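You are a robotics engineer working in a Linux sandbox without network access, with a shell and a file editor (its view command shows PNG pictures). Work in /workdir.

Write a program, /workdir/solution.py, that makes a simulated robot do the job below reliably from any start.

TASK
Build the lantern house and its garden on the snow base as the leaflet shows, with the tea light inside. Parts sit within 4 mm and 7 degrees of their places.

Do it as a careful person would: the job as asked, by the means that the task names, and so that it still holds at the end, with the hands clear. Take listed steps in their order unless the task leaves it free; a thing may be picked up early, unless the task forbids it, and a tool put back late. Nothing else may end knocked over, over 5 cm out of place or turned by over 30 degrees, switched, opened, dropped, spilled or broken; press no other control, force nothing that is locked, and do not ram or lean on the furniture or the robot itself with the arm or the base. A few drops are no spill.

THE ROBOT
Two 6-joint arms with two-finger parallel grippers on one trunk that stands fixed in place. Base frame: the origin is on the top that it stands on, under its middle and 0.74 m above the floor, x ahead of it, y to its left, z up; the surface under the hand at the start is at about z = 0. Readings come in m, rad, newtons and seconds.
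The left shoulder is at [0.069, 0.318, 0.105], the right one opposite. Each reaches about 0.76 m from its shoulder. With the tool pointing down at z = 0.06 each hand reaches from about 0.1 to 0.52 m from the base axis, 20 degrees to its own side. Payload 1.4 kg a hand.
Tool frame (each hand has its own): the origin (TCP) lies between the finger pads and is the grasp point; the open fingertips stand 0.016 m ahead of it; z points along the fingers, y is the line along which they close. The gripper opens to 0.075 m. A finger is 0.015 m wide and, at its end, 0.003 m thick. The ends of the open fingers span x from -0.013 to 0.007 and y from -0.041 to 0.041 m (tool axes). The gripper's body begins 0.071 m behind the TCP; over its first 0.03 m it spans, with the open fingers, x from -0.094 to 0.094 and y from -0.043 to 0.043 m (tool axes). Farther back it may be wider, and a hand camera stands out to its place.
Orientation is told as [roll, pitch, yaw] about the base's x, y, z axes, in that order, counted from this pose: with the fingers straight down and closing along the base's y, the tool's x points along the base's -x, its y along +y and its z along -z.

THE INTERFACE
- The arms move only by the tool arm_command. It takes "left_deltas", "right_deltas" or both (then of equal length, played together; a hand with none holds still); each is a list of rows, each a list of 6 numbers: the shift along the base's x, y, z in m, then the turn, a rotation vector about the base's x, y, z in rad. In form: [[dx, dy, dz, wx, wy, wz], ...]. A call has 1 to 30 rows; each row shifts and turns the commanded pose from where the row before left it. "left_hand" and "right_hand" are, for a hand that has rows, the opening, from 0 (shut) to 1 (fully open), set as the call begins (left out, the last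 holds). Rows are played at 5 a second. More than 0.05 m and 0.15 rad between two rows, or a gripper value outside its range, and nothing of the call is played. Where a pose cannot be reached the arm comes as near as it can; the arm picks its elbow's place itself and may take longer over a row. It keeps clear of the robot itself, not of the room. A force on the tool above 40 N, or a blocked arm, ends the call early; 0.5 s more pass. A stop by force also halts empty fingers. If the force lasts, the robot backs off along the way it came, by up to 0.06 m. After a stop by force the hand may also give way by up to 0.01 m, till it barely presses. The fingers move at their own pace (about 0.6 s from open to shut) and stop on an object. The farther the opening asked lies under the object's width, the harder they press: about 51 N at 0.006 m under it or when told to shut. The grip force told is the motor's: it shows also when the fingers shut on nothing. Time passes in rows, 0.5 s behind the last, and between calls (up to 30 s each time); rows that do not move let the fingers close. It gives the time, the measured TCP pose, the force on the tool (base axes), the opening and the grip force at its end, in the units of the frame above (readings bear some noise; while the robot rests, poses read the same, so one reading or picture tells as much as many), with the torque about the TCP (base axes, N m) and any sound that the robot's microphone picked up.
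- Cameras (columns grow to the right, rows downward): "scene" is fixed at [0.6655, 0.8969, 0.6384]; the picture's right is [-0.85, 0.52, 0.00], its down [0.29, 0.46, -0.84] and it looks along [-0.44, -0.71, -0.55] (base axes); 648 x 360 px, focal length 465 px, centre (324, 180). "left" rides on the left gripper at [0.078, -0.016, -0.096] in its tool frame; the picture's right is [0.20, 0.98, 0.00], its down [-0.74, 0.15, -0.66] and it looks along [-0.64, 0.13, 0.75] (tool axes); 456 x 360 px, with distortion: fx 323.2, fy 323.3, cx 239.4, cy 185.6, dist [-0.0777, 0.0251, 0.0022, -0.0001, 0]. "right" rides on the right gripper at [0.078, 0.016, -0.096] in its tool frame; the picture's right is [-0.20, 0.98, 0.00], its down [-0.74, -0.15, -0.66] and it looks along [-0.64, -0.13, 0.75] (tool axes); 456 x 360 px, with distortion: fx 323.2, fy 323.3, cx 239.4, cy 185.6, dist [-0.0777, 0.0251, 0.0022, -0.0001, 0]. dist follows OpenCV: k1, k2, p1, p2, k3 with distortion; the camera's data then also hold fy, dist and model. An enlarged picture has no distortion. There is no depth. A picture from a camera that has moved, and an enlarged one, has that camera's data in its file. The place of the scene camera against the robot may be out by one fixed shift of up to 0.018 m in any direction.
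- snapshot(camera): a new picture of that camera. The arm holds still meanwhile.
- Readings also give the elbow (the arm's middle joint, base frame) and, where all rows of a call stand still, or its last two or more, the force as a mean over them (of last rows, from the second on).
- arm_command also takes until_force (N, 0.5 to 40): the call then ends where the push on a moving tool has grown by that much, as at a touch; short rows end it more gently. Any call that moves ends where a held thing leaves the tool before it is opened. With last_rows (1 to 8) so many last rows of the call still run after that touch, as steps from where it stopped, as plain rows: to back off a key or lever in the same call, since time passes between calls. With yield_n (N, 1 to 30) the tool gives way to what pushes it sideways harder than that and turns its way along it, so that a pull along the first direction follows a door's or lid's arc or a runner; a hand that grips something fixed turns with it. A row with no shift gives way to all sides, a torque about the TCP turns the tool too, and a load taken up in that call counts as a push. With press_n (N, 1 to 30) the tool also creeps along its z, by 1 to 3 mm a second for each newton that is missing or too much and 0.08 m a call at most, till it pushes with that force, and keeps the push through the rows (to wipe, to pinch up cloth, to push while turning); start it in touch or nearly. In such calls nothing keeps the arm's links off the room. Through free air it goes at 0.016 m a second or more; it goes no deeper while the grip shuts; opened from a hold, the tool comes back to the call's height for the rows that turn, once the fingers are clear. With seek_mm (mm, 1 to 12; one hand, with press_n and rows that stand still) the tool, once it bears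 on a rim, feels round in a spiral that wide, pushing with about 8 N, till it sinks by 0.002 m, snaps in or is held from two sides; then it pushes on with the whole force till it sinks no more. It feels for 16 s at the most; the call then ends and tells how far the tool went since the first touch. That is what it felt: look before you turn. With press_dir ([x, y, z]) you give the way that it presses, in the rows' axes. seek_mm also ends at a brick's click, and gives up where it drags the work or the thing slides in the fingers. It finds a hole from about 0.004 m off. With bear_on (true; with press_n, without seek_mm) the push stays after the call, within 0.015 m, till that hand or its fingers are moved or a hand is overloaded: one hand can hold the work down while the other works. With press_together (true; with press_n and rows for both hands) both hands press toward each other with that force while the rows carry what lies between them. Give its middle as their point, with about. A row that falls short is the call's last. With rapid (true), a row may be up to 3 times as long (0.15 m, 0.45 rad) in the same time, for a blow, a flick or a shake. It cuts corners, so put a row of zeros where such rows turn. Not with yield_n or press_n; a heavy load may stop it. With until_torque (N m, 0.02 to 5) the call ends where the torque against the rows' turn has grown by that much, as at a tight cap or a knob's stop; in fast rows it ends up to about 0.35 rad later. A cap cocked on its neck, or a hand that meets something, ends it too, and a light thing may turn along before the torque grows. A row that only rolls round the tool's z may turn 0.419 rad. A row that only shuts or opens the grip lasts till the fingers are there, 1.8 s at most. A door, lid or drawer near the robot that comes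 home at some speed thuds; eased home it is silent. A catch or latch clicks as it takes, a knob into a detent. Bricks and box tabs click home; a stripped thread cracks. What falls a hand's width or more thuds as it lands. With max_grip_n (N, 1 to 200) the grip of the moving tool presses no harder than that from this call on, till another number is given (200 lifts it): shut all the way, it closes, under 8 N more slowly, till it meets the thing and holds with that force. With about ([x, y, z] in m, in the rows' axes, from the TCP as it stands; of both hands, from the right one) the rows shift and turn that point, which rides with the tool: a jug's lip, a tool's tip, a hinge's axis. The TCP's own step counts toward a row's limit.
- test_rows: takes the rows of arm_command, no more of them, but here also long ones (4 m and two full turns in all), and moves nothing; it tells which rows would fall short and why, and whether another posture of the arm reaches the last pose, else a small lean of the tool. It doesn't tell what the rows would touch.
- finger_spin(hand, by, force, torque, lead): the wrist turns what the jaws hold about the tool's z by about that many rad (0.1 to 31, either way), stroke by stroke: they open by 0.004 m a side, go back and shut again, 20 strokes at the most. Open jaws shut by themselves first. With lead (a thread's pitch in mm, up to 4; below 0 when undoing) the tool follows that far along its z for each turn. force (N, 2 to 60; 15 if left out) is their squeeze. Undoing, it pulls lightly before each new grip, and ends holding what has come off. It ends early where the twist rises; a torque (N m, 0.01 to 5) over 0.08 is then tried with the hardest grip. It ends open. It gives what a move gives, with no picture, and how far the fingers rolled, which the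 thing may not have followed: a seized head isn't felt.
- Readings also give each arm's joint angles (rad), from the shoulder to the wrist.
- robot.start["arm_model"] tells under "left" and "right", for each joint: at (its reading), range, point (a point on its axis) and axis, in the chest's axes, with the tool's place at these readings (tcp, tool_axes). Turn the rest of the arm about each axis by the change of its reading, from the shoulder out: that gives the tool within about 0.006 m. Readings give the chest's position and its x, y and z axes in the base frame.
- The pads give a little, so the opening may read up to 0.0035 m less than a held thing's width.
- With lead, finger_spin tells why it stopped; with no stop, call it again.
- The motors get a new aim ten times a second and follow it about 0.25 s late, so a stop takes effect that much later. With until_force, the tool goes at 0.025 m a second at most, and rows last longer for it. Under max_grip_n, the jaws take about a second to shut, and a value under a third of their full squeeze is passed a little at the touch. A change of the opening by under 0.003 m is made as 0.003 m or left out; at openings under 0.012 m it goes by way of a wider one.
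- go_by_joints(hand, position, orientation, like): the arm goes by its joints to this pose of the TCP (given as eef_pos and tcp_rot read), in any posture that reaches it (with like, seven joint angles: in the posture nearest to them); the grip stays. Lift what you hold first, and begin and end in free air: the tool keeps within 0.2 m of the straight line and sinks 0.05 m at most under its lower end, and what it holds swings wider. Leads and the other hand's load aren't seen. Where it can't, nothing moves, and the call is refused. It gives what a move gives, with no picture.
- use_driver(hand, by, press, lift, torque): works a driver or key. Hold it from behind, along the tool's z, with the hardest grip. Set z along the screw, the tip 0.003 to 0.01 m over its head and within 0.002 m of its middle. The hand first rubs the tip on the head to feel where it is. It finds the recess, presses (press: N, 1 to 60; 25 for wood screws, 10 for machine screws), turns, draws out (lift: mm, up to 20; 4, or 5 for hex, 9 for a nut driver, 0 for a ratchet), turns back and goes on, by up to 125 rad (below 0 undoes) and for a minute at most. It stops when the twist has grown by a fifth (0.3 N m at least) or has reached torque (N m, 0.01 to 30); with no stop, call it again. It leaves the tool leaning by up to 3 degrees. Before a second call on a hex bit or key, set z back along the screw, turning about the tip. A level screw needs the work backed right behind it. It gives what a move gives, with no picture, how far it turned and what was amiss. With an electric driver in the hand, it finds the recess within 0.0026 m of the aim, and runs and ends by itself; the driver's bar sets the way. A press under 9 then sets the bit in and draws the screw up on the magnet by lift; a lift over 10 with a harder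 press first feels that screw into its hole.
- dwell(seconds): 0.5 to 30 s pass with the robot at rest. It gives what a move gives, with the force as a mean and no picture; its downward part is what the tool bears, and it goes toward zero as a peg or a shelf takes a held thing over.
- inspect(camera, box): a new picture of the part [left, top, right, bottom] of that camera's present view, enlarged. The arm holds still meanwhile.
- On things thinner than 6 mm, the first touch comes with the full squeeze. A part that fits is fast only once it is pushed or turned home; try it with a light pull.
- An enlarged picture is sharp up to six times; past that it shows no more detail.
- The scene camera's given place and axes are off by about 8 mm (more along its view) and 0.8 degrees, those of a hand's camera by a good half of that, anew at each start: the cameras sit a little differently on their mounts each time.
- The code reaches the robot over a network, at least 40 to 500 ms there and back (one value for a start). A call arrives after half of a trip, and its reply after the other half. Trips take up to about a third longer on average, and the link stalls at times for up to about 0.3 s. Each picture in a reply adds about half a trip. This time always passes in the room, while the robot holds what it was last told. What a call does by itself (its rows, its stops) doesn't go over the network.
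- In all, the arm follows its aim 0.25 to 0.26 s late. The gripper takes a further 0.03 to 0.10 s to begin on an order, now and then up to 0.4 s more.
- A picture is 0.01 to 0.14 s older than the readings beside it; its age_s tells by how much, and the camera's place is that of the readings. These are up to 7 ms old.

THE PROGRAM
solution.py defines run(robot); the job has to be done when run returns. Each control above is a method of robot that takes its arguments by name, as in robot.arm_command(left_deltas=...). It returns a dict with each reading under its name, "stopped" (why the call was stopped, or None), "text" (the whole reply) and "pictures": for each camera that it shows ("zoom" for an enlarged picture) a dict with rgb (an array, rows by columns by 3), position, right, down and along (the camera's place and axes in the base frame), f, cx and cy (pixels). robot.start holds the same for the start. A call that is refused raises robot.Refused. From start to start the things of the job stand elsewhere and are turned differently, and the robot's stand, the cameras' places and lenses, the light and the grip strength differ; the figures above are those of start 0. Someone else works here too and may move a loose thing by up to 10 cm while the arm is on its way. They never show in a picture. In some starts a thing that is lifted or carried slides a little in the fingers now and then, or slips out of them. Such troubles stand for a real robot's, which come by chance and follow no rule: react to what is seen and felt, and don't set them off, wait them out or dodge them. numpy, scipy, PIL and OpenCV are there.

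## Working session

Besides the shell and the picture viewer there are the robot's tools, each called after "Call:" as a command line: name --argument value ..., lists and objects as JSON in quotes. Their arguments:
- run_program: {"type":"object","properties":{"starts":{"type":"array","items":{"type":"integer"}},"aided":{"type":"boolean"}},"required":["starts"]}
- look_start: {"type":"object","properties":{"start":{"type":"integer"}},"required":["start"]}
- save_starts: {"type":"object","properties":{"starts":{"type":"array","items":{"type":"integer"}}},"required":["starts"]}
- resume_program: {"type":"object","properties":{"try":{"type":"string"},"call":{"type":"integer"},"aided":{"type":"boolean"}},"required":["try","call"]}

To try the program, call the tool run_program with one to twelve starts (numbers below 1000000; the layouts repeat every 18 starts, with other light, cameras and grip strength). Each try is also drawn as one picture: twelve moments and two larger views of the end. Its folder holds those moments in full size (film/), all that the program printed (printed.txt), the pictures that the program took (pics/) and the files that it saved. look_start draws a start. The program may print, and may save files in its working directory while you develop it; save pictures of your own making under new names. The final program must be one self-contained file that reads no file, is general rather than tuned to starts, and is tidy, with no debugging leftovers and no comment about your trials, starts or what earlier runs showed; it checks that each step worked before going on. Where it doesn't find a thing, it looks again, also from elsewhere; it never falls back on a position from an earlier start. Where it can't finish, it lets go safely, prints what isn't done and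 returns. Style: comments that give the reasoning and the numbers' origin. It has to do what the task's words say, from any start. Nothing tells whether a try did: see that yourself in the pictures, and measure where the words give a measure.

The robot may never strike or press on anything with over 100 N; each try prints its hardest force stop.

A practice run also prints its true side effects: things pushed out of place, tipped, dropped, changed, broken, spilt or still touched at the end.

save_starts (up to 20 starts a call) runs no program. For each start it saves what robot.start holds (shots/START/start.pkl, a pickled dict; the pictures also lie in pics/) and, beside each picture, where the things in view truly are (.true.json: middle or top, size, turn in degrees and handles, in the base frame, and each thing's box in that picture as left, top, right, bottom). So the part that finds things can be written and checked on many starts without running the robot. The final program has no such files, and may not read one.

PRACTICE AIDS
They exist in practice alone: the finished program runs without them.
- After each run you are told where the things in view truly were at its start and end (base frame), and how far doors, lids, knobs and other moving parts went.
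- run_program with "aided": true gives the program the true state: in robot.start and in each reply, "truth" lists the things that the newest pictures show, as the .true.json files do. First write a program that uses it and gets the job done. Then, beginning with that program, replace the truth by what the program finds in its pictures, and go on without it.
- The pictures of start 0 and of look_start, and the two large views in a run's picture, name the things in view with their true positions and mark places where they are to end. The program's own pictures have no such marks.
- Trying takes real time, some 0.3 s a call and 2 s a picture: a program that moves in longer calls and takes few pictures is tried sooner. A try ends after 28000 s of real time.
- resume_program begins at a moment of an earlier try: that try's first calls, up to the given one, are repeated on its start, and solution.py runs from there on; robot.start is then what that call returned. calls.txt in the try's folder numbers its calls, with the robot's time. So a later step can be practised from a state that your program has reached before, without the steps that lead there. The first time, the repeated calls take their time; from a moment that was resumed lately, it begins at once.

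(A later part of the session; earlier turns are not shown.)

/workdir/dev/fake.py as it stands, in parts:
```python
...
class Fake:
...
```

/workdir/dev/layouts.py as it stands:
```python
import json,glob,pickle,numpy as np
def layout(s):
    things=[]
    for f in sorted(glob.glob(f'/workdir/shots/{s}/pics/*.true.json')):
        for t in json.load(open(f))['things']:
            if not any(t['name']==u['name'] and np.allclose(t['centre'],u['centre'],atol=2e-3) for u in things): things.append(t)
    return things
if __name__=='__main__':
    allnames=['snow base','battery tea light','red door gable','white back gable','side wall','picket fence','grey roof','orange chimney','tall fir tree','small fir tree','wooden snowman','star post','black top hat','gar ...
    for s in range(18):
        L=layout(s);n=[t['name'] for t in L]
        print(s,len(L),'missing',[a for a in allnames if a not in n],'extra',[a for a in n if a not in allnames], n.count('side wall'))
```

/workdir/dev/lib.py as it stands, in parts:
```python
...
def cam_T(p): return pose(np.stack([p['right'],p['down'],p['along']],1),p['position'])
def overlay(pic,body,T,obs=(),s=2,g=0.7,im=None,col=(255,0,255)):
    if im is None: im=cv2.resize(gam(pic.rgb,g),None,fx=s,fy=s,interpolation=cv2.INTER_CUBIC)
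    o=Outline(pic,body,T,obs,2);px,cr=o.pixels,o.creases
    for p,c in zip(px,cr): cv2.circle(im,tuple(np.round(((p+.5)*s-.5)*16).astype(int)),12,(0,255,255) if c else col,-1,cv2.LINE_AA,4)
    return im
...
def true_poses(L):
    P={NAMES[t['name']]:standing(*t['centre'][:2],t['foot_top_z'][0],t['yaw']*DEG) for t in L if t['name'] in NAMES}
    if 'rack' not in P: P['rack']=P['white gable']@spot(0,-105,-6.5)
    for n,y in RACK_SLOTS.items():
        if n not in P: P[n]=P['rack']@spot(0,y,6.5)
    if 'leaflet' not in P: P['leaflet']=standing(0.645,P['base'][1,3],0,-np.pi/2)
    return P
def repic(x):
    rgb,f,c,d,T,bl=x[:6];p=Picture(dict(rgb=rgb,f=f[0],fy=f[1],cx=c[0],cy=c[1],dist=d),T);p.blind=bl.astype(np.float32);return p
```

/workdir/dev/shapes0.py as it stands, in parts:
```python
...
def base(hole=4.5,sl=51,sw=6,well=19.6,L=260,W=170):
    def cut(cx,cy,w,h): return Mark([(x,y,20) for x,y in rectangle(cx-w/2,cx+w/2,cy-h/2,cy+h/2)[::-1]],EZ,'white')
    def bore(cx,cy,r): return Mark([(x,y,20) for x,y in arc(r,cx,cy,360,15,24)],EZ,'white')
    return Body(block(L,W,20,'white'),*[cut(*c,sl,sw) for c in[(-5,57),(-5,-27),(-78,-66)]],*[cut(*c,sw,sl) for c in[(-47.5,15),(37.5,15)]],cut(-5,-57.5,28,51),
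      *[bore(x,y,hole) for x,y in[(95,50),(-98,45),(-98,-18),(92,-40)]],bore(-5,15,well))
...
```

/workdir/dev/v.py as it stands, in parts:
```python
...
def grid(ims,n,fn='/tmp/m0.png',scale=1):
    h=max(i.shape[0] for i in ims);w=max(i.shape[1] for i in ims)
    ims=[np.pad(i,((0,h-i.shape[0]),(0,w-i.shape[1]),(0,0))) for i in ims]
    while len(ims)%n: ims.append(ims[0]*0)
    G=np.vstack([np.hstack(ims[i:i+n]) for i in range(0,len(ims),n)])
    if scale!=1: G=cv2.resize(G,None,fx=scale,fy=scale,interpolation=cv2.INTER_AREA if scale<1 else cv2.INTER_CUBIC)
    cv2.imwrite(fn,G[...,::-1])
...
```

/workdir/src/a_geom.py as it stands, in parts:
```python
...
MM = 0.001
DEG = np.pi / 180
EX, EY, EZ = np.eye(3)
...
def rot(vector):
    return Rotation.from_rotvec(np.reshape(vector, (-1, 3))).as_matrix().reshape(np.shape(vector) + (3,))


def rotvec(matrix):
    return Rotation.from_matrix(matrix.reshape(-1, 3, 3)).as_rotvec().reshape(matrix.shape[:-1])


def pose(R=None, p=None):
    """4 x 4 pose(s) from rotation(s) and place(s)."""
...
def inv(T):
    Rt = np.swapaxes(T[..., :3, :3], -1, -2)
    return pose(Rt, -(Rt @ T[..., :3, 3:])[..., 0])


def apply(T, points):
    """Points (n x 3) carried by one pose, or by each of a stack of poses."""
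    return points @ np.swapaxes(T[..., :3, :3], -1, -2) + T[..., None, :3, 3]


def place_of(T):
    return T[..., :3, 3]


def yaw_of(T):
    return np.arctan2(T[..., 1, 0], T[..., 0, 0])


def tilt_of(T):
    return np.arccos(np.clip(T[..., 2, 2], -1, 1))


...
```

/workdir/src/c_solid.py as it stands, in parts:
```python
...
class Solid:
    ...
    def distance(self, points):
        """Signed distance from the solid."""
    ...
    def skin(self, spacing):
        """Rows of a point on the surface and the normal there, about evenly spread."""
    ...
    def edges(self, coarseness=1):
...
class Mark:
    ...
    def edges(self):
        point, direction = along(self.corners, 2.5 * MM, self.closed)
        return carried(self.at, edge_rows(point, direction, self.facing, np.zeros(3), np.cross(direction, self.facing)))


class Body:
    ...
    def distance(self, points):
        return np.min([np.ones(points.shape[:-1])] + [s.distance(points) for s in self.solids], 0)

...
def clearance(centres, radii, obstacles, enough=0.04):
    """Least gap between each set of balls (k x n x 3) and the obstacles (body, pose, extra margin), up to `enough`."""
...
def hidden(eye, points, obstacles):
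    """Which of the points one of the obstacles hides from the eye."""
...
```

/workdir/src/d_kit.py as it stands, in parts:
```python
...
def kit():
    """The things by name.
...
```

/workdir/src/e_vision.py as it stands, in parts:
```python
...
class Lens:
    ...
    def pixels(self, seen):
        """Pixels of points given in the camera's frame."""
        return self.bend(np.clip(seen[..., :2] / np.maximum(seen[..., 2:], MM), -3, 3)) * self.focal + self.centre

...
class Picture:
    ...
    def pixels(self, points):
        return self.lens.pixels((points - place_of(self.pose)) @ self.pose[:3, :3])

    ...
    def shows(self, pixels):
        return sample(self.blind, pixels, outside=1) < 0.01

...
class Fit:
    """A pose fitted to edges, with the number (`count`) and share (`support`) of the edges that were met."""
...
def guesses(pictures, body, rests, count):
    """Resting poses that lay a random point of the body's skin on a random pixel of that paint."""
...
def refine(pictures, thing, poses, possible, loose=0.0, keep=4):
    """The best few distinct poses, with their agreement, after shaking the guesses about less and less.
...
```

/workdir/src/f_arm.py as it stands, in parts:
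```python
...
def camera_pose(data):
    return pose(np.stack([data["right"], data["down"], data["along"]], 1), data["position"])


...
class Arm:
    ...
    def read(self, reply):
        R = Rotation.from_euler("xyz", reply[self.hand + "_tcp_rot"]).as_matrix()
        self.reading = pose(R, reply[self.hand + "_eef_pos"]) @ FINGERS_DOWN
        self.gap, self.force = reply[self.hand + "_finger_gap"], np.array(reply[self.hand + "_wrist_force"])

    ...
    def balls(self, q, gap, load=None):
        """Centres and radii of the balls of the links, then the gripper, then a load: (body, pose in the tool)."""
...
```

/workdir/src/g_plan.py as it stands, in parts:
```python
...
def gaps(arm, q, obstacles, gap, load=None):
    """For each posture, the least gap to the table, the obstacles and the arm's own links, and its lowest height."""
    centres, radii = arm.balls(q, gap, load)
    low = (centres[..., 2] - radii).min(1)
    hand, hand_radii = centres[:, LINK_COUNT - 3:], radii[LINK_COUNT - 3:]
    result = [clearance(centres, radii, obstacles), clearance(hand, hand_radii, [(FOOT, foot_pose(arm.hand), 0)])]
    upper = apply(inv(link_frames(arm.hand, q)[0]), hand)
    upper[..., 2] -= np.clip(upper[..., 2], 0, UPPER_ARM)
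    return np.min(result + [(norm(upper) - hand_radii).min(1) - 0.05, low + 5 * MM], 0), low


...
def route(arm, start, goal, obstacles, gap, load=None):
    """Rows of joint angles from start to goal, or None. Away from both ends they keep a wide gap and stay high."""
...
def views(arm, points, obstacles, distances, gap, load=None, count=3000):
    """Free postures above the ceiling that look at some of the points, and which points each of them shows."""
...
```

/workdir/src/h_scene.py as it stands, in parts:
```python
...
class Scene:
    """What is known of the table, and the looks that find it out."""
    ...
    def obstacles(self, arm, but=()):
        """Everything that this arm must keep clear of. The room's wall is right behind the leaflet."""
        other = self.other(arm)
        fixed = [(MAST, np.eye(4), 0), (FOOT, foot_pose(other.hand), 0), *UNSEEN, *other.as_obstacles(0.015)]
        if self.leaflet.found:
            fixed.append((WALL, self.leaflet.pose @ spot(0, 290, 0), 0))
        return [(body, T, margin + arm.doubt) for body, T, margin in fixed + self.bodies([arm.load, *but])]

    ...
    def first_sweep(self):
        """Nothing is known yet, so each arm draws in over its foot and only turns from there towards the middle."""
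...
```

```bash
cd /workdir/dev; cat lib.py common.py e6.py fake.py build.sh; cat ../shots/0/pics/*scene*.true.json | head -c 2500; ls ../shots/0 ../shots/0/pics ../runs | head -50
```

```text
import sys,pickle,time,glob,os
for _f in sorted(glob.glob('/workdir/src/*.py')): exec(compile(open(_f).read(),_f,'exec'))
sys.path.insert(0,'/workdir/dev')
from v import grid,gam
from layouts import layout
np.set_printoptions(precision=4,suppress=True,linewidth=170)
def cam_T(p): return pose(np.stack([p['right'],p['down'],p['along']],1),p['position'])
def overlay(pic,body,T,obs=(),s=2,g=0.7,im=None,col=(255,0,255)):
    if im is None: im=cv2.resize(gam(pic.rgb,g),None,fx=s,fy=s,interpolation=cv2.INTER_CUBIC)
    o=Outline(pic,body,T,obs,2);px,cr=o.pixels,o.creases
    for p,c in zip(px,cr): cv2.circle(im,tuple(np.round(((p+.5)*s-.5)*16).astype(int)),12,(0,255,255) if c else col,-1,cv2.LINE_AA,4)
    return im
NAMES={'snow base':'base','battery tea light':'tea light','red door gable':'red gable','white back gable':'white gable','picket fence':'fence','grey roof':'roof','orange chimney':'chimney','tall fir tree':'tall tree','small fir tree':'small tree','wooden snowman':'snowman','star post':'star','black top hat':'hat','garden block':'garden block','wall block':'rack','lantern house leaflet':'leaflet'}
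def true_poses(L):
    P={NAMES[t['name']]:standing(*t['centre'][:2],t['foot_top_z'][0],t['yaw']*DEG) for t in L if t['name'] in NAMES}
    if 'rack' not in P: P['rack']=P['white gable']@spot(0,-105,-6.5)
    for n,y in RACK_SLOTS.items():
        if n not in P: P[n]=P['rack']@spot(0,y,6.5)
    if 'leaflet' not in P: P['leaflet']=standing(0.645,P['base'][1,3],0,-np.pi/2)
    return P
def repic(x):
    rgb,f,c,d,T,bl=x[:6];p=Picture(dict(rgb=rgb,f=f[0],fy=f[1],cx=c[0],cy=c[1],dist=d),T);p.blind=bl.astype(np.float32);return p


import pickle, time
np.set_printoptions(precision=4,suppress=True,linewidth=170)
def pack(s): return (s.rgb.astype(np.uint8),s.lens.focal,s.lens.centre,s.lens.distortion,s.pose,s.blind.astype(np.uint8),s.arm.hand,s.q,s.gap,s.reading)
class Spy:
    def __init__(s,robot): s.r=robot;s.start=robot.start;s.Refused=robot.Refused;s.truth={};s.note(robot.start);s.n=0
    def note(s,r):
        for x in r.get('truth',[]): s.truth[(x['name'],round(x['centre'][0],2),round(x['centre'][1],2))]=x
    def __getattr__(s,k):
        def f(**kw):
            r=getattr(s.r,k)(**kw);s.note(r);s.last=r;s.n+=1
            if k=='arm_command' and (r['stopped'] or 'reach' in r['text']):print('  !',s.n,r['stopped'],[l[:200] for l in r['text'].splitlines() if 'reach' in l])
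            return r
        return f
def run(robot):
    robot=Spy(robot);t=time.process_time();sc=Scene(robot)
    try:
        sc.survey();n=len(sc.shots)
        for k in range(4): sc.look_around(sc.table_points(),sc.shots)
        for a in sc.arms: sc.park(a)
        print(n,len(sc.shots),[len(sc.sighted(a)) for a in sc.arms],np.round([norm(x.miss(x.arm.errors,sc.base.pose)) for x in sc.sightings],1),place_of(sc.base.pose),'cpu',round(time.process_time()-t),'t',robot.last['time'])
    except Trouble as e: print('TROUBLE',e)
    pickle.dump(([pack(s) for s in sc.shots],list(robot.truth.values()),sc.base.pose,sc.leaflet.pose,[(a.errors,a.nominal_mount) for a in sc.arms]),open('out.pkl','wb'))
# kinematic stand-in, no pictures
from lib import *
class Fake:
    def __init__(s,n):
        s.start=pickle.load(open(f'/workdir/shots/{n}/start.pkl','rb'));s.r=dict(s.start);s.rows=0
        s.T={h:pose(Rotation.from_euler('xyz',s.r[h+'_tcp_rot']).as_matrix(),s.r[h+'_eef_pos'])@FINGERS_DOWN for h in HANDS}
    def arm_command(s,**kw):
        for h in HANDS:
            for row in kw.get(h+'_deltas',[]):
                assert norm(row[:3])<=0.05 and norm(row[3:])<=0.15,row
                s.T[h]=stepped(s.T[h],row);s.rows+=1
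            if h+'_hand' in kw:s.r[h+'_finger_gap']=kw[h+'_hand']*0.075
            s.r[h+'_eef_pos']=s.T[h][:3,3];s.r[h+'_tcp_rot']=Rotation.from_matrix((s.T[h]@FINGERS_DOWN)[:3,:3]).as_euler('xyz')
        s.r['text']='';s.r['stopped']=None;return s.r
    def snapshot(s,camera):
        h=camera;st=s.start;M=inv(pose(Rotation.from_euler('xyz',st[h+'_tcp_rot']).as_matrix(),st[h+'_eef_pos'])@FINGERS_DOWN)@cam_T(st['pictures'][h]);C=s.T[h]@M
        return dict(pictures={h:{**st['pictures'][h],'position':C[:3,3],'right':C[:3,0],'down':C[:3,1],'along':C[:3,2]}})
if __name__=='__main__':
  for n in(0,8,5,16):
    R=Fake(n);t=time.time();sc=Scene(R);P=true_poses(layout(n));sc.first_sweep();sc.base.pose=P['base'];sc.leaflet.pose=P['leaflet']
    def sb(shot): sc.sightings.append(type('S',(),dict(arm=shot.arm,q=shot.q))())
    sc.sight_base=sb;print(n,len(sc.sightings),len(sc.shots),R.rows,round(time.time()-t,1))
    for a in sc.arms: sc.calibrate_arm(a);print(a.hand,len(sc.sighted(a)),R.rows,round(time.time()-t,1),[round(float(norm(place_of(s.pose)-place_of(P['base']))),2) for s in sc.shots[-4:]])
    for k in range(3): sc.look_around(sc.table_points(),sc.shots)
    print([s.arm.hand for s in sc.shots[-3:]],R.rows,round(time.time()-t,1))
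#!/bin/bash
cd /workdir; cat src/*.py "$@" > solution.py; python -c "import ast;ast.parse(open('/workdir/solution.py').read())"; wc -l solution.py
{"time_s": 0.0, "things": [{"name": "snow base", "centre": [0.28, 0.32, 0.01], "size": [0.26, 0.17, 0.02], "yaw": 131.0, "tilt": 0, "foot_top_z": [0.0, 0.02], "box": [259, 210, 410, 301]}, {"name": "battery tea light", "centre": [0.142, 0.146, 0.019], "size": [0.038, 0.038, 0.038], "yaw": 175.0, "tilt": 0, "foot_top_z": [0.0, 0.038], "box": [338, 178, 354, 196]}, {"name": "red door gable", "centre": [0.491, 0.376, 0.066], "size": [0.09, 0.005, 0.12], "yaw": -129.0, "tilt": 0, "foot_top_z": [0.007, 0.126], "box": [239, 265, 259, 335]}, {"name": "white back gable", "centre": [0.533, 0.341, 0.066], "size": [0.09, 0.005, 0.12], "yaw": -129.0, "tilt": 0, "foot_top_z": [0.007, 0.126], "box": [204, 262, 229, 331]}, {"name": "side wall", "centre": [0.406, 0.445, 0.043], "size": [0.078, 0.005, 0.072], "yaw": -129.0, "tilt": 0, "foot_top_z": [0.007, 0.079], "box": [310, 276, 320, 339]}, {"name": "side wall", "centre": [0.448, 0.411, 0.043], "size": [0.078, 0.005, 0.072], "yaw": -129.0, "tilt": 0, "foot_top_z": [0.007, 0.079], "box": [275, 273, 289, 335]}, {"name": "picket fence", "centre": [0.363, 0.48, 0.029], "size": [0.072, 0.005, 0.045], "yaw": -129.0, "tilt": 0, "foot_top_z": [0.007, 0.051], "box": [345, 295, 352, 342]}, {"name": "grey roof", "centre": [0.467, 0.18, 0.04], "size": [0.12, 0.11, 0.079], "yaw": -132.0, "tilt": 0, "foot_top_z": [0.0, 0.079], "box": [185, 212, 257, 271]}, {"name": "orange chimney", "centre": [0.033, 0.16, 0.021], "size": [0.021, 0.021, 0.042], "yaw": -120.0, "tilt": 0, "foot_top_z": [0.0, 0.043], "box": [383, 164, 392, 182]}, {"name": "tall fir tree", "centre": [0.245, -0.149, 0.055], "size": [0.044, 0.044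, 0.11], "yaw": 54.0, "tilt": 0, "foot_top_z": [0.0, 0.11], "box": [246, 113, 262, 147]}, {"name": "small fir tree", "centre": [0.059, 0.104, 0.038], "size": [0.033, 0.033, 0.075], "yaw": 54.0, "tilt": 0, "foot_top_z": [0.0, 0.075], "box": [358, 147, 371, 174]}, {"name": "wooden snowman", "centre": [0.299, 0.042, 0.038], "size": [0.036, 0.036, 0.076], "yaw": 123.0, "tilt": 0, "foot_top_z": [0.0, 0.076], "box": [259, 162, 274, 190]}, {"name": "star post", "centre": [0.196, -0.056, 0.063], "size": [0.034, 0.009, 0.113], "yaw": -133.0, "tilt": 0, "foot_top_z": [0.006, 0.119], "box": [281, 119, 288, 156]}, {"name": "black top hat", "centre": [0.259, 0.14, 0.009], "size": [0.027, 0.027, 0.018], "yaw": -68.0, "tilt": 0, "foot_top_z": [0.0, 0.018], "box": [296, 197, 308, 209]}, {"name": "garden block", "centre": [0.22, -0.03, 0.008], "siz../runs:
002_start0
003_start11
003_start12
003_start26
003_start8
004_start2
005_start13
006_start15
006_start17
007_start14
007_start8
008_start0
008_start1
008_start3
008_start5

../shots/0:
pics
start.pkl

../shots/0/pics:
000_left.json
000_left.png
000_left.true.json
000_right.json
000_right.png
000_right.true.json
000_scene.json
000_scene.png
000_scene.true.json
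```

View /workdir/start0/pics/000_scene.png

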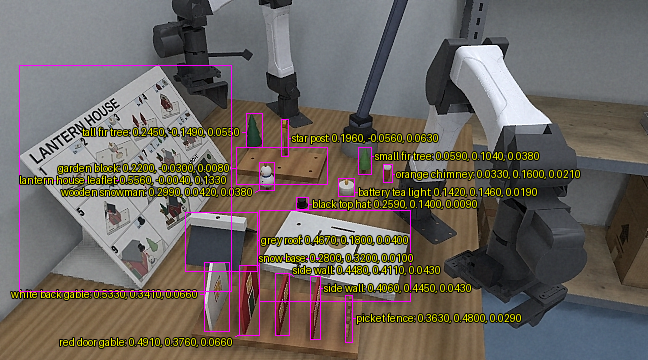

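```bash
cd /workdir/dev; cat > d1.py <<'E'
from fake import *
n=0
R=Fake(n);sc=Scene(R);P=true_poses(layout(n));sc.first_sweep();sc.base.pose=P['base'];sc.leaflet.pose=P['leaflet']
for arm in sc.arms:
    print(arm.hand,arm.q,place_of(arm.pose))
    ob=sc.obstacles(arm)
    c,r=arm.balls(arm.q[None],arm.gap)
    print([round(float(clearance(c,r,[o],1)[0]),3) for o in ob], gaps(arm,arm.q[None],ob,arm.gap))
    points = apply(sc.base.pose, sc.base.body.skin[sc.base.body.skin[:, 1, 2] > 0.5, 0][::3])
    q,shown=views(arm,points,ob,(0.22,0.55),arm.gap,count=20000);print(len(q),len(points),shown.mean() if len(q) else 0)
    if len(q):
        t=time.time();print([ (None if x is None else len(x)) for x in [route(arm,arm.q,x,ob,arm.gap) for x in q[:5]]],time.time()-t)
E
python d1.py
```

```text
left [ 0.   -0.25  0.75  0.35  1.57  0.  ] [0.2891 0.2999 0.7301]
[0.162, 0.405, 0.136, 0.063, 0.369, 0.661, 0.93, 0.456, 0.395, 0.43, 0.076, 0.412] (array([0.04]), array([0.1084]))
0 72 0
right [ 0.1958 -0.25    0.75    0.35    1.57   -0.    ] [ 0.2847 -0.2553  0.7301]
[0.162, 0.404, 0.138, 0.645, 0.93, 0.048, 0.374, 0.434, 0.395, 0.038, 0.454, 0.295] (array([0.0377]), array([0.1084]))
0 72 0
```

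```bash
cd /workdir/dev; python - <<'E'
import re
p='/workdir/src/g_plan.py';s=open(p).read()
s=s.replace("""    low = (centres[..., 2] - radii).min(1)
""","""    low = (centres[..., 2] - radii)[:, 2:].min(1)         # the first two balls belong to the shoulder
""")
open(p,'w').write(s)
E
python d1.py; python fake.py
```

```text
left [ 0.   -0.25  0.75  0.35  1.57  0.  ] [0.2891 0.2999 0.7301]
[0.162, 0.405, 0.136, 0.063, 0.369, 0.661, 0.93, 0.456, 0.395, 0.43, 0.076, 0.412] (array([0.04]), array([0.2121]))
59 72 0.6756120527306968
[23, 27, 26, 23, 27] 0.10231423377990723
right [ 0.1958 -0.25    0.75    0.35    1.57   -0.    ] [ 0.2847 -0.2553  0.7301]
[0.162, 0.404, 0.138, 0.645, 0.93, 0.048, 0.374, 0.434, 0.395, 0.038, 0.454, 0.295] (array([0.0377]), array([0.2121]))
127 72 0.8792650918635171
[25, 31, 24, 28, 23] 0.138960599899292
0 2 6 162 0.8
left 4 260 1.2 [0.32, 0.33, 0.29, 0.4]
right 4 377 1.8 [0.53, 0.46, 0.56, 0.34]
['right', 'right', 'left'] 466 2.3
8 2 7 172 0.7
left 4 271 1.2 [0.46, 0.39, 0.33, 0.41]
right 4 420 1.7 [0.39, 0.36, 0.33, 0.37]
['right', 'right', 'right'] 518 2.1
5 2 6 162 0.7
left 4 248 1.1 [0.33, 0.4, 0.38, 0.36]
right 4 376 1.7 [0.53, 0.44, 0.38, 0.37]
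['right', 'left', 'left'] 471 2.3
16 2 5 139 0.7
left 4 258 1.2 [0.41, 0.41, 0.42, 0.36]
right 4 384 1.9 [0.42, 0.41, 0.41, 0.4]
['right', 'right', 'right'] 457 2.3
```

```bash
cd /workdir; dev/build.sh dev/common.py dev/e6.py
```

```text
1342 solution.py
```

Call:
run_program --starts '[0,2,5,11]' --aided true

```text
start 0: the program ran to its end; ended at 148 s after 50 calls; force stops 0; side effects: none; picture: runs/009_start0/film.png
truly, at the start (base frame, m): snow base middle [0.28, 0.32, 0.01], turned 131.0 degrees; battery tea light middle [0.142, 0.146, 0.019], turned 175.0 degrees; red door gable middle [0.491, 0.376, 0.066], turned -129.0 degrees; white back gable middle [0.533, 0.341, 0.066], turned -129.0 degrees; side wall middle [0.406, 0.445, 0.043], turned -129.0 degrees; side wall middle [0.448, 0.411, 0.043], turned -129.0 degrees; picket fence middle [0.363, 0.48, 0.029], turned -129.0 degrees; grey roof middle [0.467, 0.18, 0.04], turned -132.0 degrees; orange chimney middle [0.033, 0.16, 0.021], turned -120.0 degrees; tall fir tree middle [0.245, -0.149, 0.055], turned 54.0 degrees; small fir tree middle [0.059, 0.104, 0.038], turned 54.0 degrees; wooden snowman middle [0.299, 0.042, 0.038], turned 123.0 degrees; star post middle [0.196, -0.056, 0.063], turned -133.0 degrees; black top hat middle [0.259, 0.14, 0.009], turned -68.0 degrees; garden block middle [0.22, -0.03, 0.008], turned -133.0 degrees; lantern house leaflet middle [0.556, -0.004, 0.133], turned -135.0 degrees
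truly, at the end (base frame, m): snow base middle [0.28, 0.32, 0.01], turned 131.0 degrees; battery tea light middle [0.142, 0.146, 0.019], turned 175.0 degrees; red door gable middle [0.491, 0.376, 0.066], turned -129.0 degrees; white back gable middle [0.533, 0.341, 0.066], turned -129.0 degrees; side wall middle [0.406, 0.445, 0.043], turned -129.0 degrees; side wall middle [0.448, 0.411, 0.043], turned -129.0 degrees; picket fence middle [0.363, 0.48, 0.029], turned -129.0 degrees; grey roof middle [0.467, 0.18, 0.04], turned -132.0 degrees; orange chimney middle [0.033, 0.16, 0.021], turned -120.0 degrees; tall fir tree middle [0.245, -0.149, 0.055], turned 54.0 degrees; small fir tree middle [0.059, 0.104, 0.038], turned 54.0 degrees; wooden snowman middle [0.299, 0.042, 0.038], turned 123.0 degrees; star post middle [0.196, -0.056, 0.063], turned -133.0 degrees; black top hat middle [0.259, 0.14, 0.009], turned -68.0 degrees
leaflet 0.5637931034482758 327 0.5077996955723373 [ 0.5584 -0.0088  0.015 ] -135.73590442345565
15 19 [7, 5] [1.1 0.5 2.7 1.1 1.7 3.1 1.5 1.4 1.9 3.5 2.1 1.9 1.3 3.3] [0.2931 0.3182 0.    ] cpu 11 t 148.2

start 2: the program ran to its end; ended at 46 s after 17 calls; force stops 0; side effects: none; picture: runs/009_start2/film.png
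truly, at the start (base frame, m): snow base middle [0.316, 0.303, 0.01], turned -41.0 degrees; battery tea light middle [0.136, 0.25, 0.019], turned 159.0 degrees; red door gable middle [0.508, 0.407, 0.066], turned -124.0 degrees; white back gable middle [0.553, 0.377, 0.066], turned -124.0 degrees; side wall middle [0.416, 0.469, 0.043], turned -124.0 degrees; side wall middle [0.462, 0.438, 0.043], turned -124.0 degrees; picket fence middle [0.371, 0.499, 0.029], turned -124.0 degrees; grey roof middle [0.431, 0.12, 0.04], turned -135.0 degrees; orange chimney middle [0.174, 0.202, 0.021], turned 3.0 degrees; tall fir tree middle [0.287, 0.078, 0.055], turned -62.0 degrees; small fir tree middle [-0.039, 0.102, 0.038], turned -55.0 degrees; wooden snowman middle [0.22, 0.16, 0.038], turned 156.0 degrees; star post middle [0.198, -0.031, 0.063], turned -134.0 degrees; black top hat middle [0.083, -0.051, 0.009], turned -85.0 degrees; garden block middle [0.223, -0.006, 0.008], turned -134.0 degrees; lantern house leaflet middle [0.55, -0.005, 0.133], turned -136.0 degrees
truly, at the end (base frame, m): snow base middle [0.316, 0.303, 0.01], turned -41.0 degrees; battery tea light middle [0.136, 0.25, 0.019], turned 159.0 degrees; red door gable middle [0.508, 0.407, 0.066], turned -124.0 degrees; white back gable middle [0.553, 0.377, 0.066], turned -124.0 degrees; side wall middle [0.416, 0.469, 0.043], turned -124.0 degrees; side wall middle [0.462, 0.438, 0.043], turned -124.0 degrees; picket fence middle [0.371, 0.499, 0.029], turned -124.0 degrees; grey roof middle [0.431, 0.12, 0.04], turned -135.0 degrees; orange chimney middle [0.174, 0.202, 0.021], turned 3.0 degrees; tall fir tree middle [0.287, 0.078, 0.055], turned -62.0 degrees; small fir tree middle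 [-0.039, 0.102, 0.038], turned -55.0 degrees; wooden snowman middle [0.22, 0.16, 0.038], turned 156.0 degrees; star post middle [0.198, -0.031, 0.063], turned -134.0 degrees; black top hat middle [0.083, -0.051, 0.009], turned -85.0 degrees
TROUBLE the base is nowhere to be seen

start 5: the program ran to its end; ended at 152 s after 49 calls; force stops 0; side effects: none; picture: runs/009_start5/film.png
truly, at the start (base frame, m): snow base middle [0.332, 0.175, 0.01], turned -136.0 degrees; battery tea light middle [0.284, 0.317, 0.019], turned -143.0 degrees; red door gable middle [0.489, 0.354, 0.066], turned -155.0 degrees; white back gable middle [0.512, 0.304, 0.066], turned -155.0 degrees; side wall middle [0.442, 0.454, 0.043], turned -155.0 degrees; side wall middle [0.465, 0.404, 0.043], turned -155.0 degrees; picket fence middle [0.419, 0.504, 0.029], turned -155.0 degrees; grey roof middle [0.408, 0.014, 0.04], turned -135.0 degrees; orange chimney middle [0.217, 0.054, 0.021], turned 119.0 degrees; tall fir tree middle [0.26, -0.003, 0.055], turned 46.0 degrees; small fir tree middle [0.035, 0.127, 0.013], turned 173.0 degrees; wooden snowman middle [0.338, -0.199, 0.038], turned 34.0 degrees; star post middle [0.173, -0.108, 0.063], turned -127.0 degrees; black top hat middle [0.195, 0.222, 0.009], turned -151.0 degrees; garden block middle [0.194, -0.08, 0.008], turned -127.0 degrees; lantern house leaflet middle [0.58, -0.053, 0.133], turned -135.0 degrees
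truly, at the end (base frame, m): snow base middle [0.332, 0.175, 0.01], turned -136.0 degrees; battery tea light middle [0.284, 0.317, 0.019], turned -143.0 degrees; red door gable middle [0.489, 0.354, 0.066], turned -155.0 degrees; white back gable middle [0.512, 0.304, 0.066], turned -155.0 degrees; side wall middle [0.442, 0.454, 0.043], turned -155.0 degrees; side wall middle [0.465, 0.404, 0.043], turned -155.0 degrees; picket fence middle [0.419, 0.504, 0.029], turned -155.0 degrees; grey roof middle [0.408, 0.014, 0.04], turned -135.0 degrees; orange chimney middle [0.217, 0.054, 0.021], turned 119.0 degrees; tall fir tree middle [0.26, -0.003, 0.055], turned 46.0 degrees; small fir tree middle [0.035, 0.127, 0.013], turned 173.0 degrees; wooden snowman middle [0.338, -0.199, 0.038], turned 34.0 degrees; star post middle [0.173, -0.108, 0.063], turned -127.0 degrees; black top hat middle [0.195, 0.222, 0.009], turned -151.0 degrees
leaflet 0.6162162162162163 228 0.513738707813992 [ 0.5762 -0.0311  0.0094] -133.132521396096
15 19 [7, 5] [1.7 0.6 1.1 1.6 2.9 1.6 1.7 2.8 2.6 2.  1.9 3.  2.5 1.5] [0.3191 0.1841 0.    ] cpu 12 t 151.8

start 11: the program ran to its end; ended at 141 s after 48 calls; force stops 0; side effects: none; picture: runs/009_start11/film.png
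truly, at the start (base frame, m): snow base middle [0.3, 0.341, 0.01], turned -38.0 degrees; battery tea light middle [0.093, 0.176, 0.019], turned -163.0 degrees; red door gable middle [0.578, 0.353, 0.066], turned -143.0 degrees; white back gable middle [0.611, 0.309, 0.066], turned -143.0 degrees; side wall middle [0.512, 0.441, 0.043], turned -143.0 degrees; side wall middle [0.545, 0.397, 0.043], turned -143.0 degrees; picket fence middle [0.479, 0.485, 0.029], turned -143.0 degrees; grey roof middle [0.362, 0.097, 0.04], turned -48.0 degrees; orange chimney middle [0.0, 0.18, 0.021], turned -46.0 degrees; tall fir tree middle [0.137, -0.114, 0.055], turned -33.0 degrees; small fir tree middle [0.215, 0.206, 0.038], turned -73.0 degrees; wooden snowman middle [0.183, -0.154, 0.016], turned -168.0 degrees; star post middle [0.192, -0.013, 0.063], turned -137.0 degrees; black top hat middle [0.095, -0.009, 0.009], turned -9.0 degrees; garden block middle [0.218, 0.011, 0.008], turned -137.0 degrees; lantern house leaflet middle [0.556, -0.004, 0.133], turned -135.0 degrees
truly, at the end (base frame, m): snow base middle [0.3, 0.341, 0.01], turned -38.0 degrees; battery tea light middle [0.093, 0.176, 0.019], turned -163.0 degrees; red door gable middle [0.578, 0.353, 0.066], turned -143.0 degrees; white back gable middle [0.611, 0.309, 0.066], turned -143.0 degrees; side wall middle [0.512, 0.441, 0.043], turned -143.0 degrees; side wall middle [0.545, 0.397, 0.043], turned -143.0 degrees; grey roof middle [0.362, 0.097, 0.04], turned -48.0 degrees; orange chimney middle [0.0, 0.18, 0.021], turned -46.0 degrees; tall fir tree middle [0.137, -0.114, 0.055], turned -33.0 degrees; small fir tree middle [0.215, 0.206, 0.038], turned -73.0 degrees; wooden snowman middle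 [0.183, -0.154, 0.016], turned -168.0 degrees; star post middle [0.192, -0.013, 0.063], turned -137.0 degrees; black top hat middle [0.095, -0.009, 0.009], turned -9.0 degrees
leaflet 0.6296296296296297 170 0.47304265567861903 [ 0.5417 -0.0263  0.013 ] -137.9395559275618
14 18 [6, 4] [1.2 1.6 2.1 2.3 1.7 2.5 2.5 2.1 2.2 1.7 2.4 3.1] [0.3067 0.3389 0.    ] cpu 10 t 141.1
```

```bash
cd /workdir/dev; cat v.py; cat > s2.py <<'E'
from lib import *
d=sys.argv[1];fs=sorted(glob.glob(f'/workdir/runs/{d}/pics/*.png'))
a=int(sys.argv[2]) if len(sys.argv)>2 else 0;b=int(sys.argv[3]) if len(sys.argv)>3 else 99
ims=[cv2.resize(cv2.imread(f)[...,::-1],(304,240),interpolation=cv2.INTER_AREA) for f in fs[a:b]]
print([os.path.basename(f) for f in fs[a:b]]);grid(ims,4)
E
python s2.py 009_start2
```

```text
import sys;sys.path.insert(0,'/workdir/dev')
from core0 import *
def grid(ims,n,fn='/tmp/m0.png',scale=1):
    h=max(i.shape[0] for i in ims);w=max(i.shape[1] for i in ims)
    ims=[np.pad(i,((0,h-i.shape[0]),(0,w-i.shape[1]),(0,0))) for i in ims]
    while len(ims)%n: ims.append(ims[0]*0)
    G=np.vstack([np.hstack(ims[i:i+n]) for i in range(0,len(ims),n)])
    if scale!=1: G=cv2.resize(G,None,fx=scale,fy=scale,interpolation=cv2.INTER_AREA if scale<1 else cv2.INTER_CUBIC)
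    cv2.imwrite(fn,G[...,::-1])
def gam(im,g=0.55): return (255*(im/255.)**g).astype(np.uint8)
['000_left.png', '000_right.png', '000_scene.png', '007_left.png', '009_left.png', '012_left.png', '015_left.png', '019_right.png', '021_right.png']
```

View /tmp/m0.png

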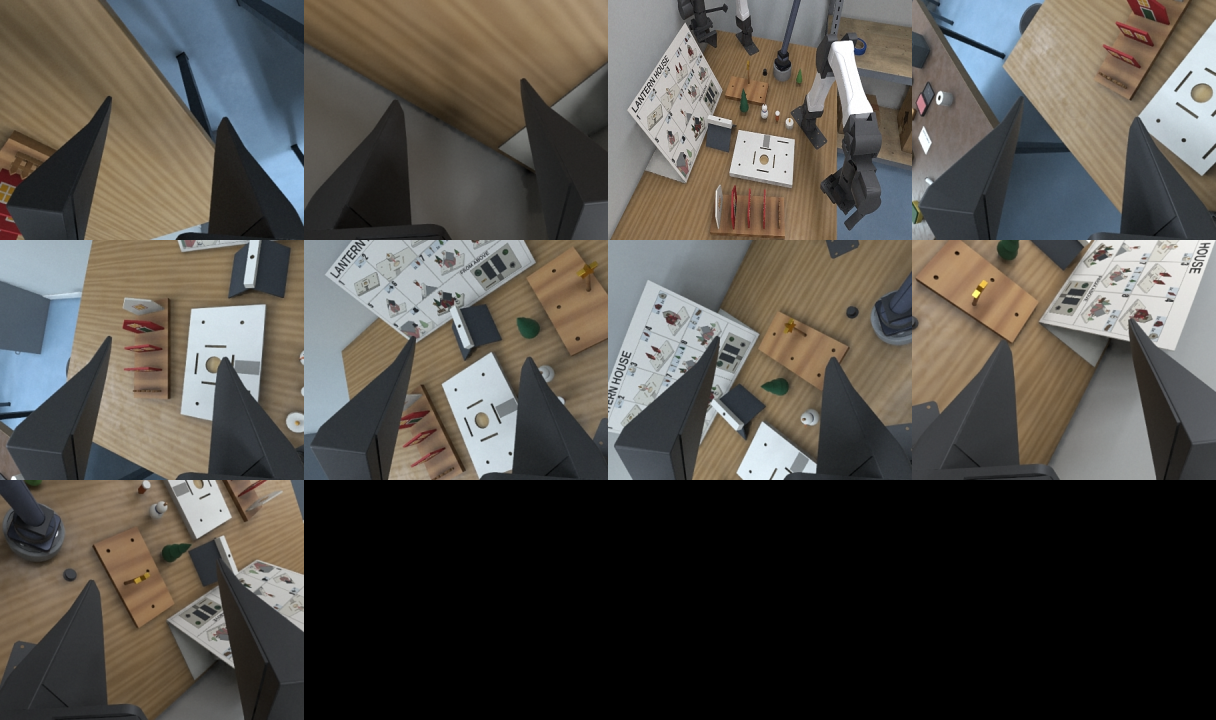

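```bash
cd /workdir/dev; cat > d2.py <<'E'
from lib import *
shots,truth,B,L,E=pickle.load(open('/workdir/runs/009_start2/out.pkl','rb'))
K=kit();base=K['base'];ims=[]
for x in shots[1:3]:
    shot=repic(x)
    def possible(T): return (np.abs(T[:, 2, 3]) < 0.06) & (tilt_of(T) < 0.15)
    poses,val = refine([shot], base, guesses([shot], base.body, base.rests, 3000), possible, 0.07, 3)
    print(place_of(poses),yaw_of(poses)/DEG,val,place_of(shot.pose))
    starts = [T @ guise for T in poses for guise in base.guises]
    fits = [Fit(base.body, T, [shot], [0.03] * 3 + [0.1] * 3, shot.pose, (16, 10, 7, 6, 4, 3, 2)) for T in starts]
    print([(round(f.support,2),f.count) for f in fits])
    f=max(fits,key=lambda f:f.support*f.count);print(place_of(f.pose),tilt_of(f.pose)/DEG)
    ims.append(overlay(shot,base.body,f.pose,s=1.5))
grid(ims,2)
E
python d2.py
```

```text
[[ 0.2965  0.2758 -0.0022]
 [ 0.2905  0.2175 -0.0017]
 [ 0.2285  0.272   0.0032]] [ 140.0884 -136.8645 -136.5027] [0.5709 0.3743 0.323 ] [0.2088 0.2283 0.4832]
[(np.float64(0.6), np.int64(101)), (np.float64(0.75), np.int64(120)), (np.float64(0.46), np.int64(61)), (np.float64(0.37), np.int64(59)), (np.float64(0.31), np.int64(50)), (np.float64(0.2), np.int64(36))]
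[ 0.3018  0.2812 -0.0255] 7.140427805747096
[[ 0.2748  0.2956 -0.0032]
 [ 0.4967  0.0201  0.02  ]
 [ 0.4471 -0.0448 -0.0049]] [-42.2649  44.6321  48.701 ] [0.4524 0.3628 0.3406] [0.1441 0.158  0.4818]
[(np.float64(0.83), np.int64(92)), (np.float64(0.68), np.int64(91)), (np.float64(0.35), np.int64(95)), (np.float64(0.4), np.int64(118)), (np.float64(0.45), np.int64(93)), (np.float64(0.37), np.int64(72))]
[ 0.2957  0.2995 -0.0326] 7.171529388072832
```

View /tmp/m0.png

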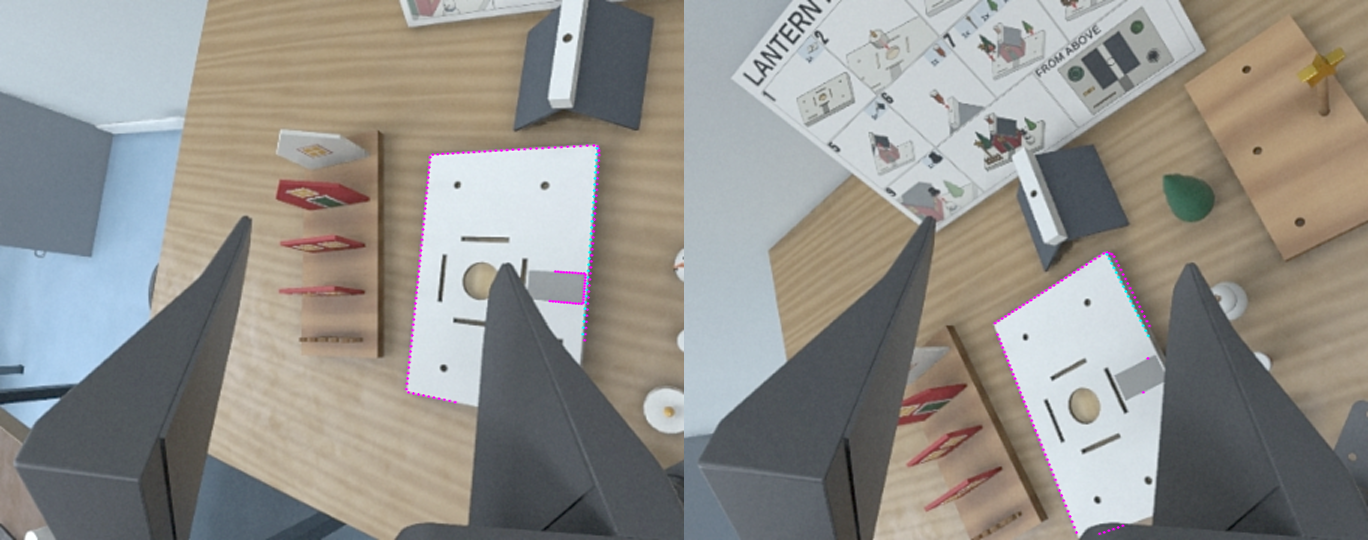

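```bash
cd /workdir/dev; cat > d3.py <<'E'
from lib import *
K=kit();b=K['base'].body;s=b.solids[0]
print(s.cell,s.low,s.high)
for z in (19,19.5,20,20.3,20.7,21,22): print(z,s.distance(np.array([[x*MM,0,z*MM] for x in (-120,-60,0,60,120)]))/MM)
print(s.table[58:66,::60]/MM)
E
python d3.py
```

```text
0.00065 [-0.15 -0.02] [0.15 0.04]
19 [-1.3 -1.3 -1.3 -1.3 -1.3]
19.5 [-0.65 -0.65 -0.65 -0.65 -0.65]
20 [0. 0. 0. 0. 0.]
20.3 [0. 0. 0. 0. 0.]
20.7 [0.65 0.65 0.65 0.65 0.65]
21 [0.65 0.65 0.65 0.65 0.65]
22 [1.95 1.95 1.95 1.95 1.95]
[[20.15   -2.6    -2.6    -2.6    -2.6    -2.6    -2.6    -2.6   ]
 [20.15   -1.95   -1.95   -1.95   -1.95   -1.95   -1.95   -1.95  ]
 [20.15   -1.3    -1.3    -1.3    -1.3    -1.3    -1.3    -1.3   ]
 [20.15   -0.65   -0.65   -0.65   -0.65   -0.65   -0.65   -0.65  ]
 [20.15    0.      0.      0.      0.      0.      0.      0.    ]
 [20.1605  0.65    0.65    0.65    0.65    0.65    0.65    0.65  ]
 [20.1919  1.3     1.3     1.3     1.3     1.3     1.3     1.3   ]
 [20.2441  1.95    1.95    1.95    1.95    1.95    1.95    1.95  ]]
```

```bash
cd /workdir/dev; cat >> d2.py <<'E'
T=f.pose;body=base.body;picture=shot
eye = place_of(inv(T) @ picture.pose);print(eye)
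point, _, face_a, face_b, _ = body.edges.transpose(1, 0, 2)
m=~face_b.any(1);print(m.sum())
px=picture.pixels(apply(T,point[m]));print(picture.shows(px).sum())
l=apply(T,point[m]+0.7*MM*EZ);print(hidden(place_of(picture.pose),l,[(body,T,0)]).sum())
print(body.distance(point[m]+0.7*MM*EZ)[:5],point[m][:3])
E
python d2.py | tail -6
```

```text
408
321
319
[0.0006 0.0006 0.0006 0.0006 0.0006] [[0.0145 0.0139 0.02  ]
 [0.0141 0.0116 0.02  ]
 [0.0137 0.0094 0.02  ]]
```

```bash
cd /workdir/dev; cat >> d2.py <<'E'
print(T[:3,:3]@T[:3,:3].T-np.eye(3));print((picture.pose[:3,:3]@picture.pose[:3,:3].T-np.eye(3))*1e3)
st=pickle.load(open('/workdir/shots/2/start.pkl','rb'));p=st['pictures']['left'];print([list(p[k]) for k in('right','down','along','position')],st['left_tcp_rot'],st['left_eef_pos'],st['left_joint angles'])
E
python d2.py | tail -7; cat ../runs/009_start2/pics/009_left.json
```

```text
[[ 0.0046 -0.0043 -0.0037]
 [-0.0043  0.0057 -0.0003]
 [-0.0037 -0.0003 -0.01  ]]
[[ 0.0852 -0.0746 -0.0637]
 [-0.0746  0.1025 -0.0003]
 [-0.0637 -0.0003 -0.1829]]
[[np.float64(-0.2078), np.float64(0.978), np.float64(0.0167)], [np.float64(0.7381), np.float64(0.1456), np.float64(0.6589)], [np.float64(0.6419), np.float64(0.1491), np.float64(-0.7521)], [np.float64(0.1105), np.float64(0.6114), np.float64(0.2158)]] [0.017, 0.0, 0.005] [0.1879, 0.6298, 0.1199] [-1.086, 0.374, 0.0, 1.401, 1.351, 1.58, -1.08]
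{"position": [0.2073, 0.2275, 0.4849], "right": [-0.5073, -0.7268, -0.4632], "down": [-0.791, 0.6059, -0.0843], "along": [0.3418, 0.3236, -0.8823], "f": 323.2, "cx": 239.4, "cy": 185.6, "fy": 323.3, "dist": [-0.0777, 0.0251, 0.0022, -0.0001, 0], "model": "radial", "age_s": 0.114}
```

```bash
cd /workdir/dev; python - <<'E'
p='/workdir/src/f_arm.py';s=open(p).read()
s=s.replace("""    return pose(np.stack([data["right"], data["down"], data["along"]], 1), data["position"])""","""    return pose(rot(rotvec(np.stack([data["right"], data["down"], data["along"]], 1))), data["position"])""")
open(p,'w').write(s)
p='lib.py';s=open(p).read()
s=s.replace("def cam_T(p): return pose(np.stack([p['right'],p['down'],p['along']],1),p['position'])","cam_T=camera_pose").replace("dist=d),T)","dist=d),pose(rot(rotvec(T[:3,:3])),T[:3,3]))")
open(p,'w').write(s)
E
python d2.py | head -12; cd ..;  dev/build.sh dev/common.py dev/e6.py
```

```text
[[ 0.2965  0.2758 -0.0022]
 [ 0.3014  0.2204 -0.0087]
 [ 0.2292  0.2773 -0.0065]] [ 140.0884 -135.3892 -138.714 ] [0.571  0.3834 0.3269] [0.2088 0.2283 0.4832]
[(np.float64(0.27), np.int64(115)), (np.float64(0.85), np.int64(279)), (np.float64(0.24), np.int64(101)), (np.float64(0.18), np.int64(82)), (np.float64(0.25), np.int64(62)), (np.float64(0.21), np.int64(61))]
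[ 0.3014  0.281  -0.0241] 4.4453352095412555
[[ 0.2747  0.2956 -0.0032]
 [ 0.4478 -0.0454 -0.0065]
 [ 0.4644 -0.0929  0.0007]] [-42.2649  48.604  -37.328 ] [0.4525 0.3472 0.3341] [0.1441 0.158  0.4818]
[(np.float64(0.95), np.int64(401)), (np.float64(0.24), np.int64(120)), (np.float64(0.38), np.int64(171)), (np.float64(0.35), np.int64(176)), (np.float64(0.4), np.int64(117)), (np.float64(0.32), np.int64(85))]
[ 0.2947  0.2988 -0.0301] 4.710182315427757
[-0.0425 -0.2389  0.4956]
408
1342 solution.py
```

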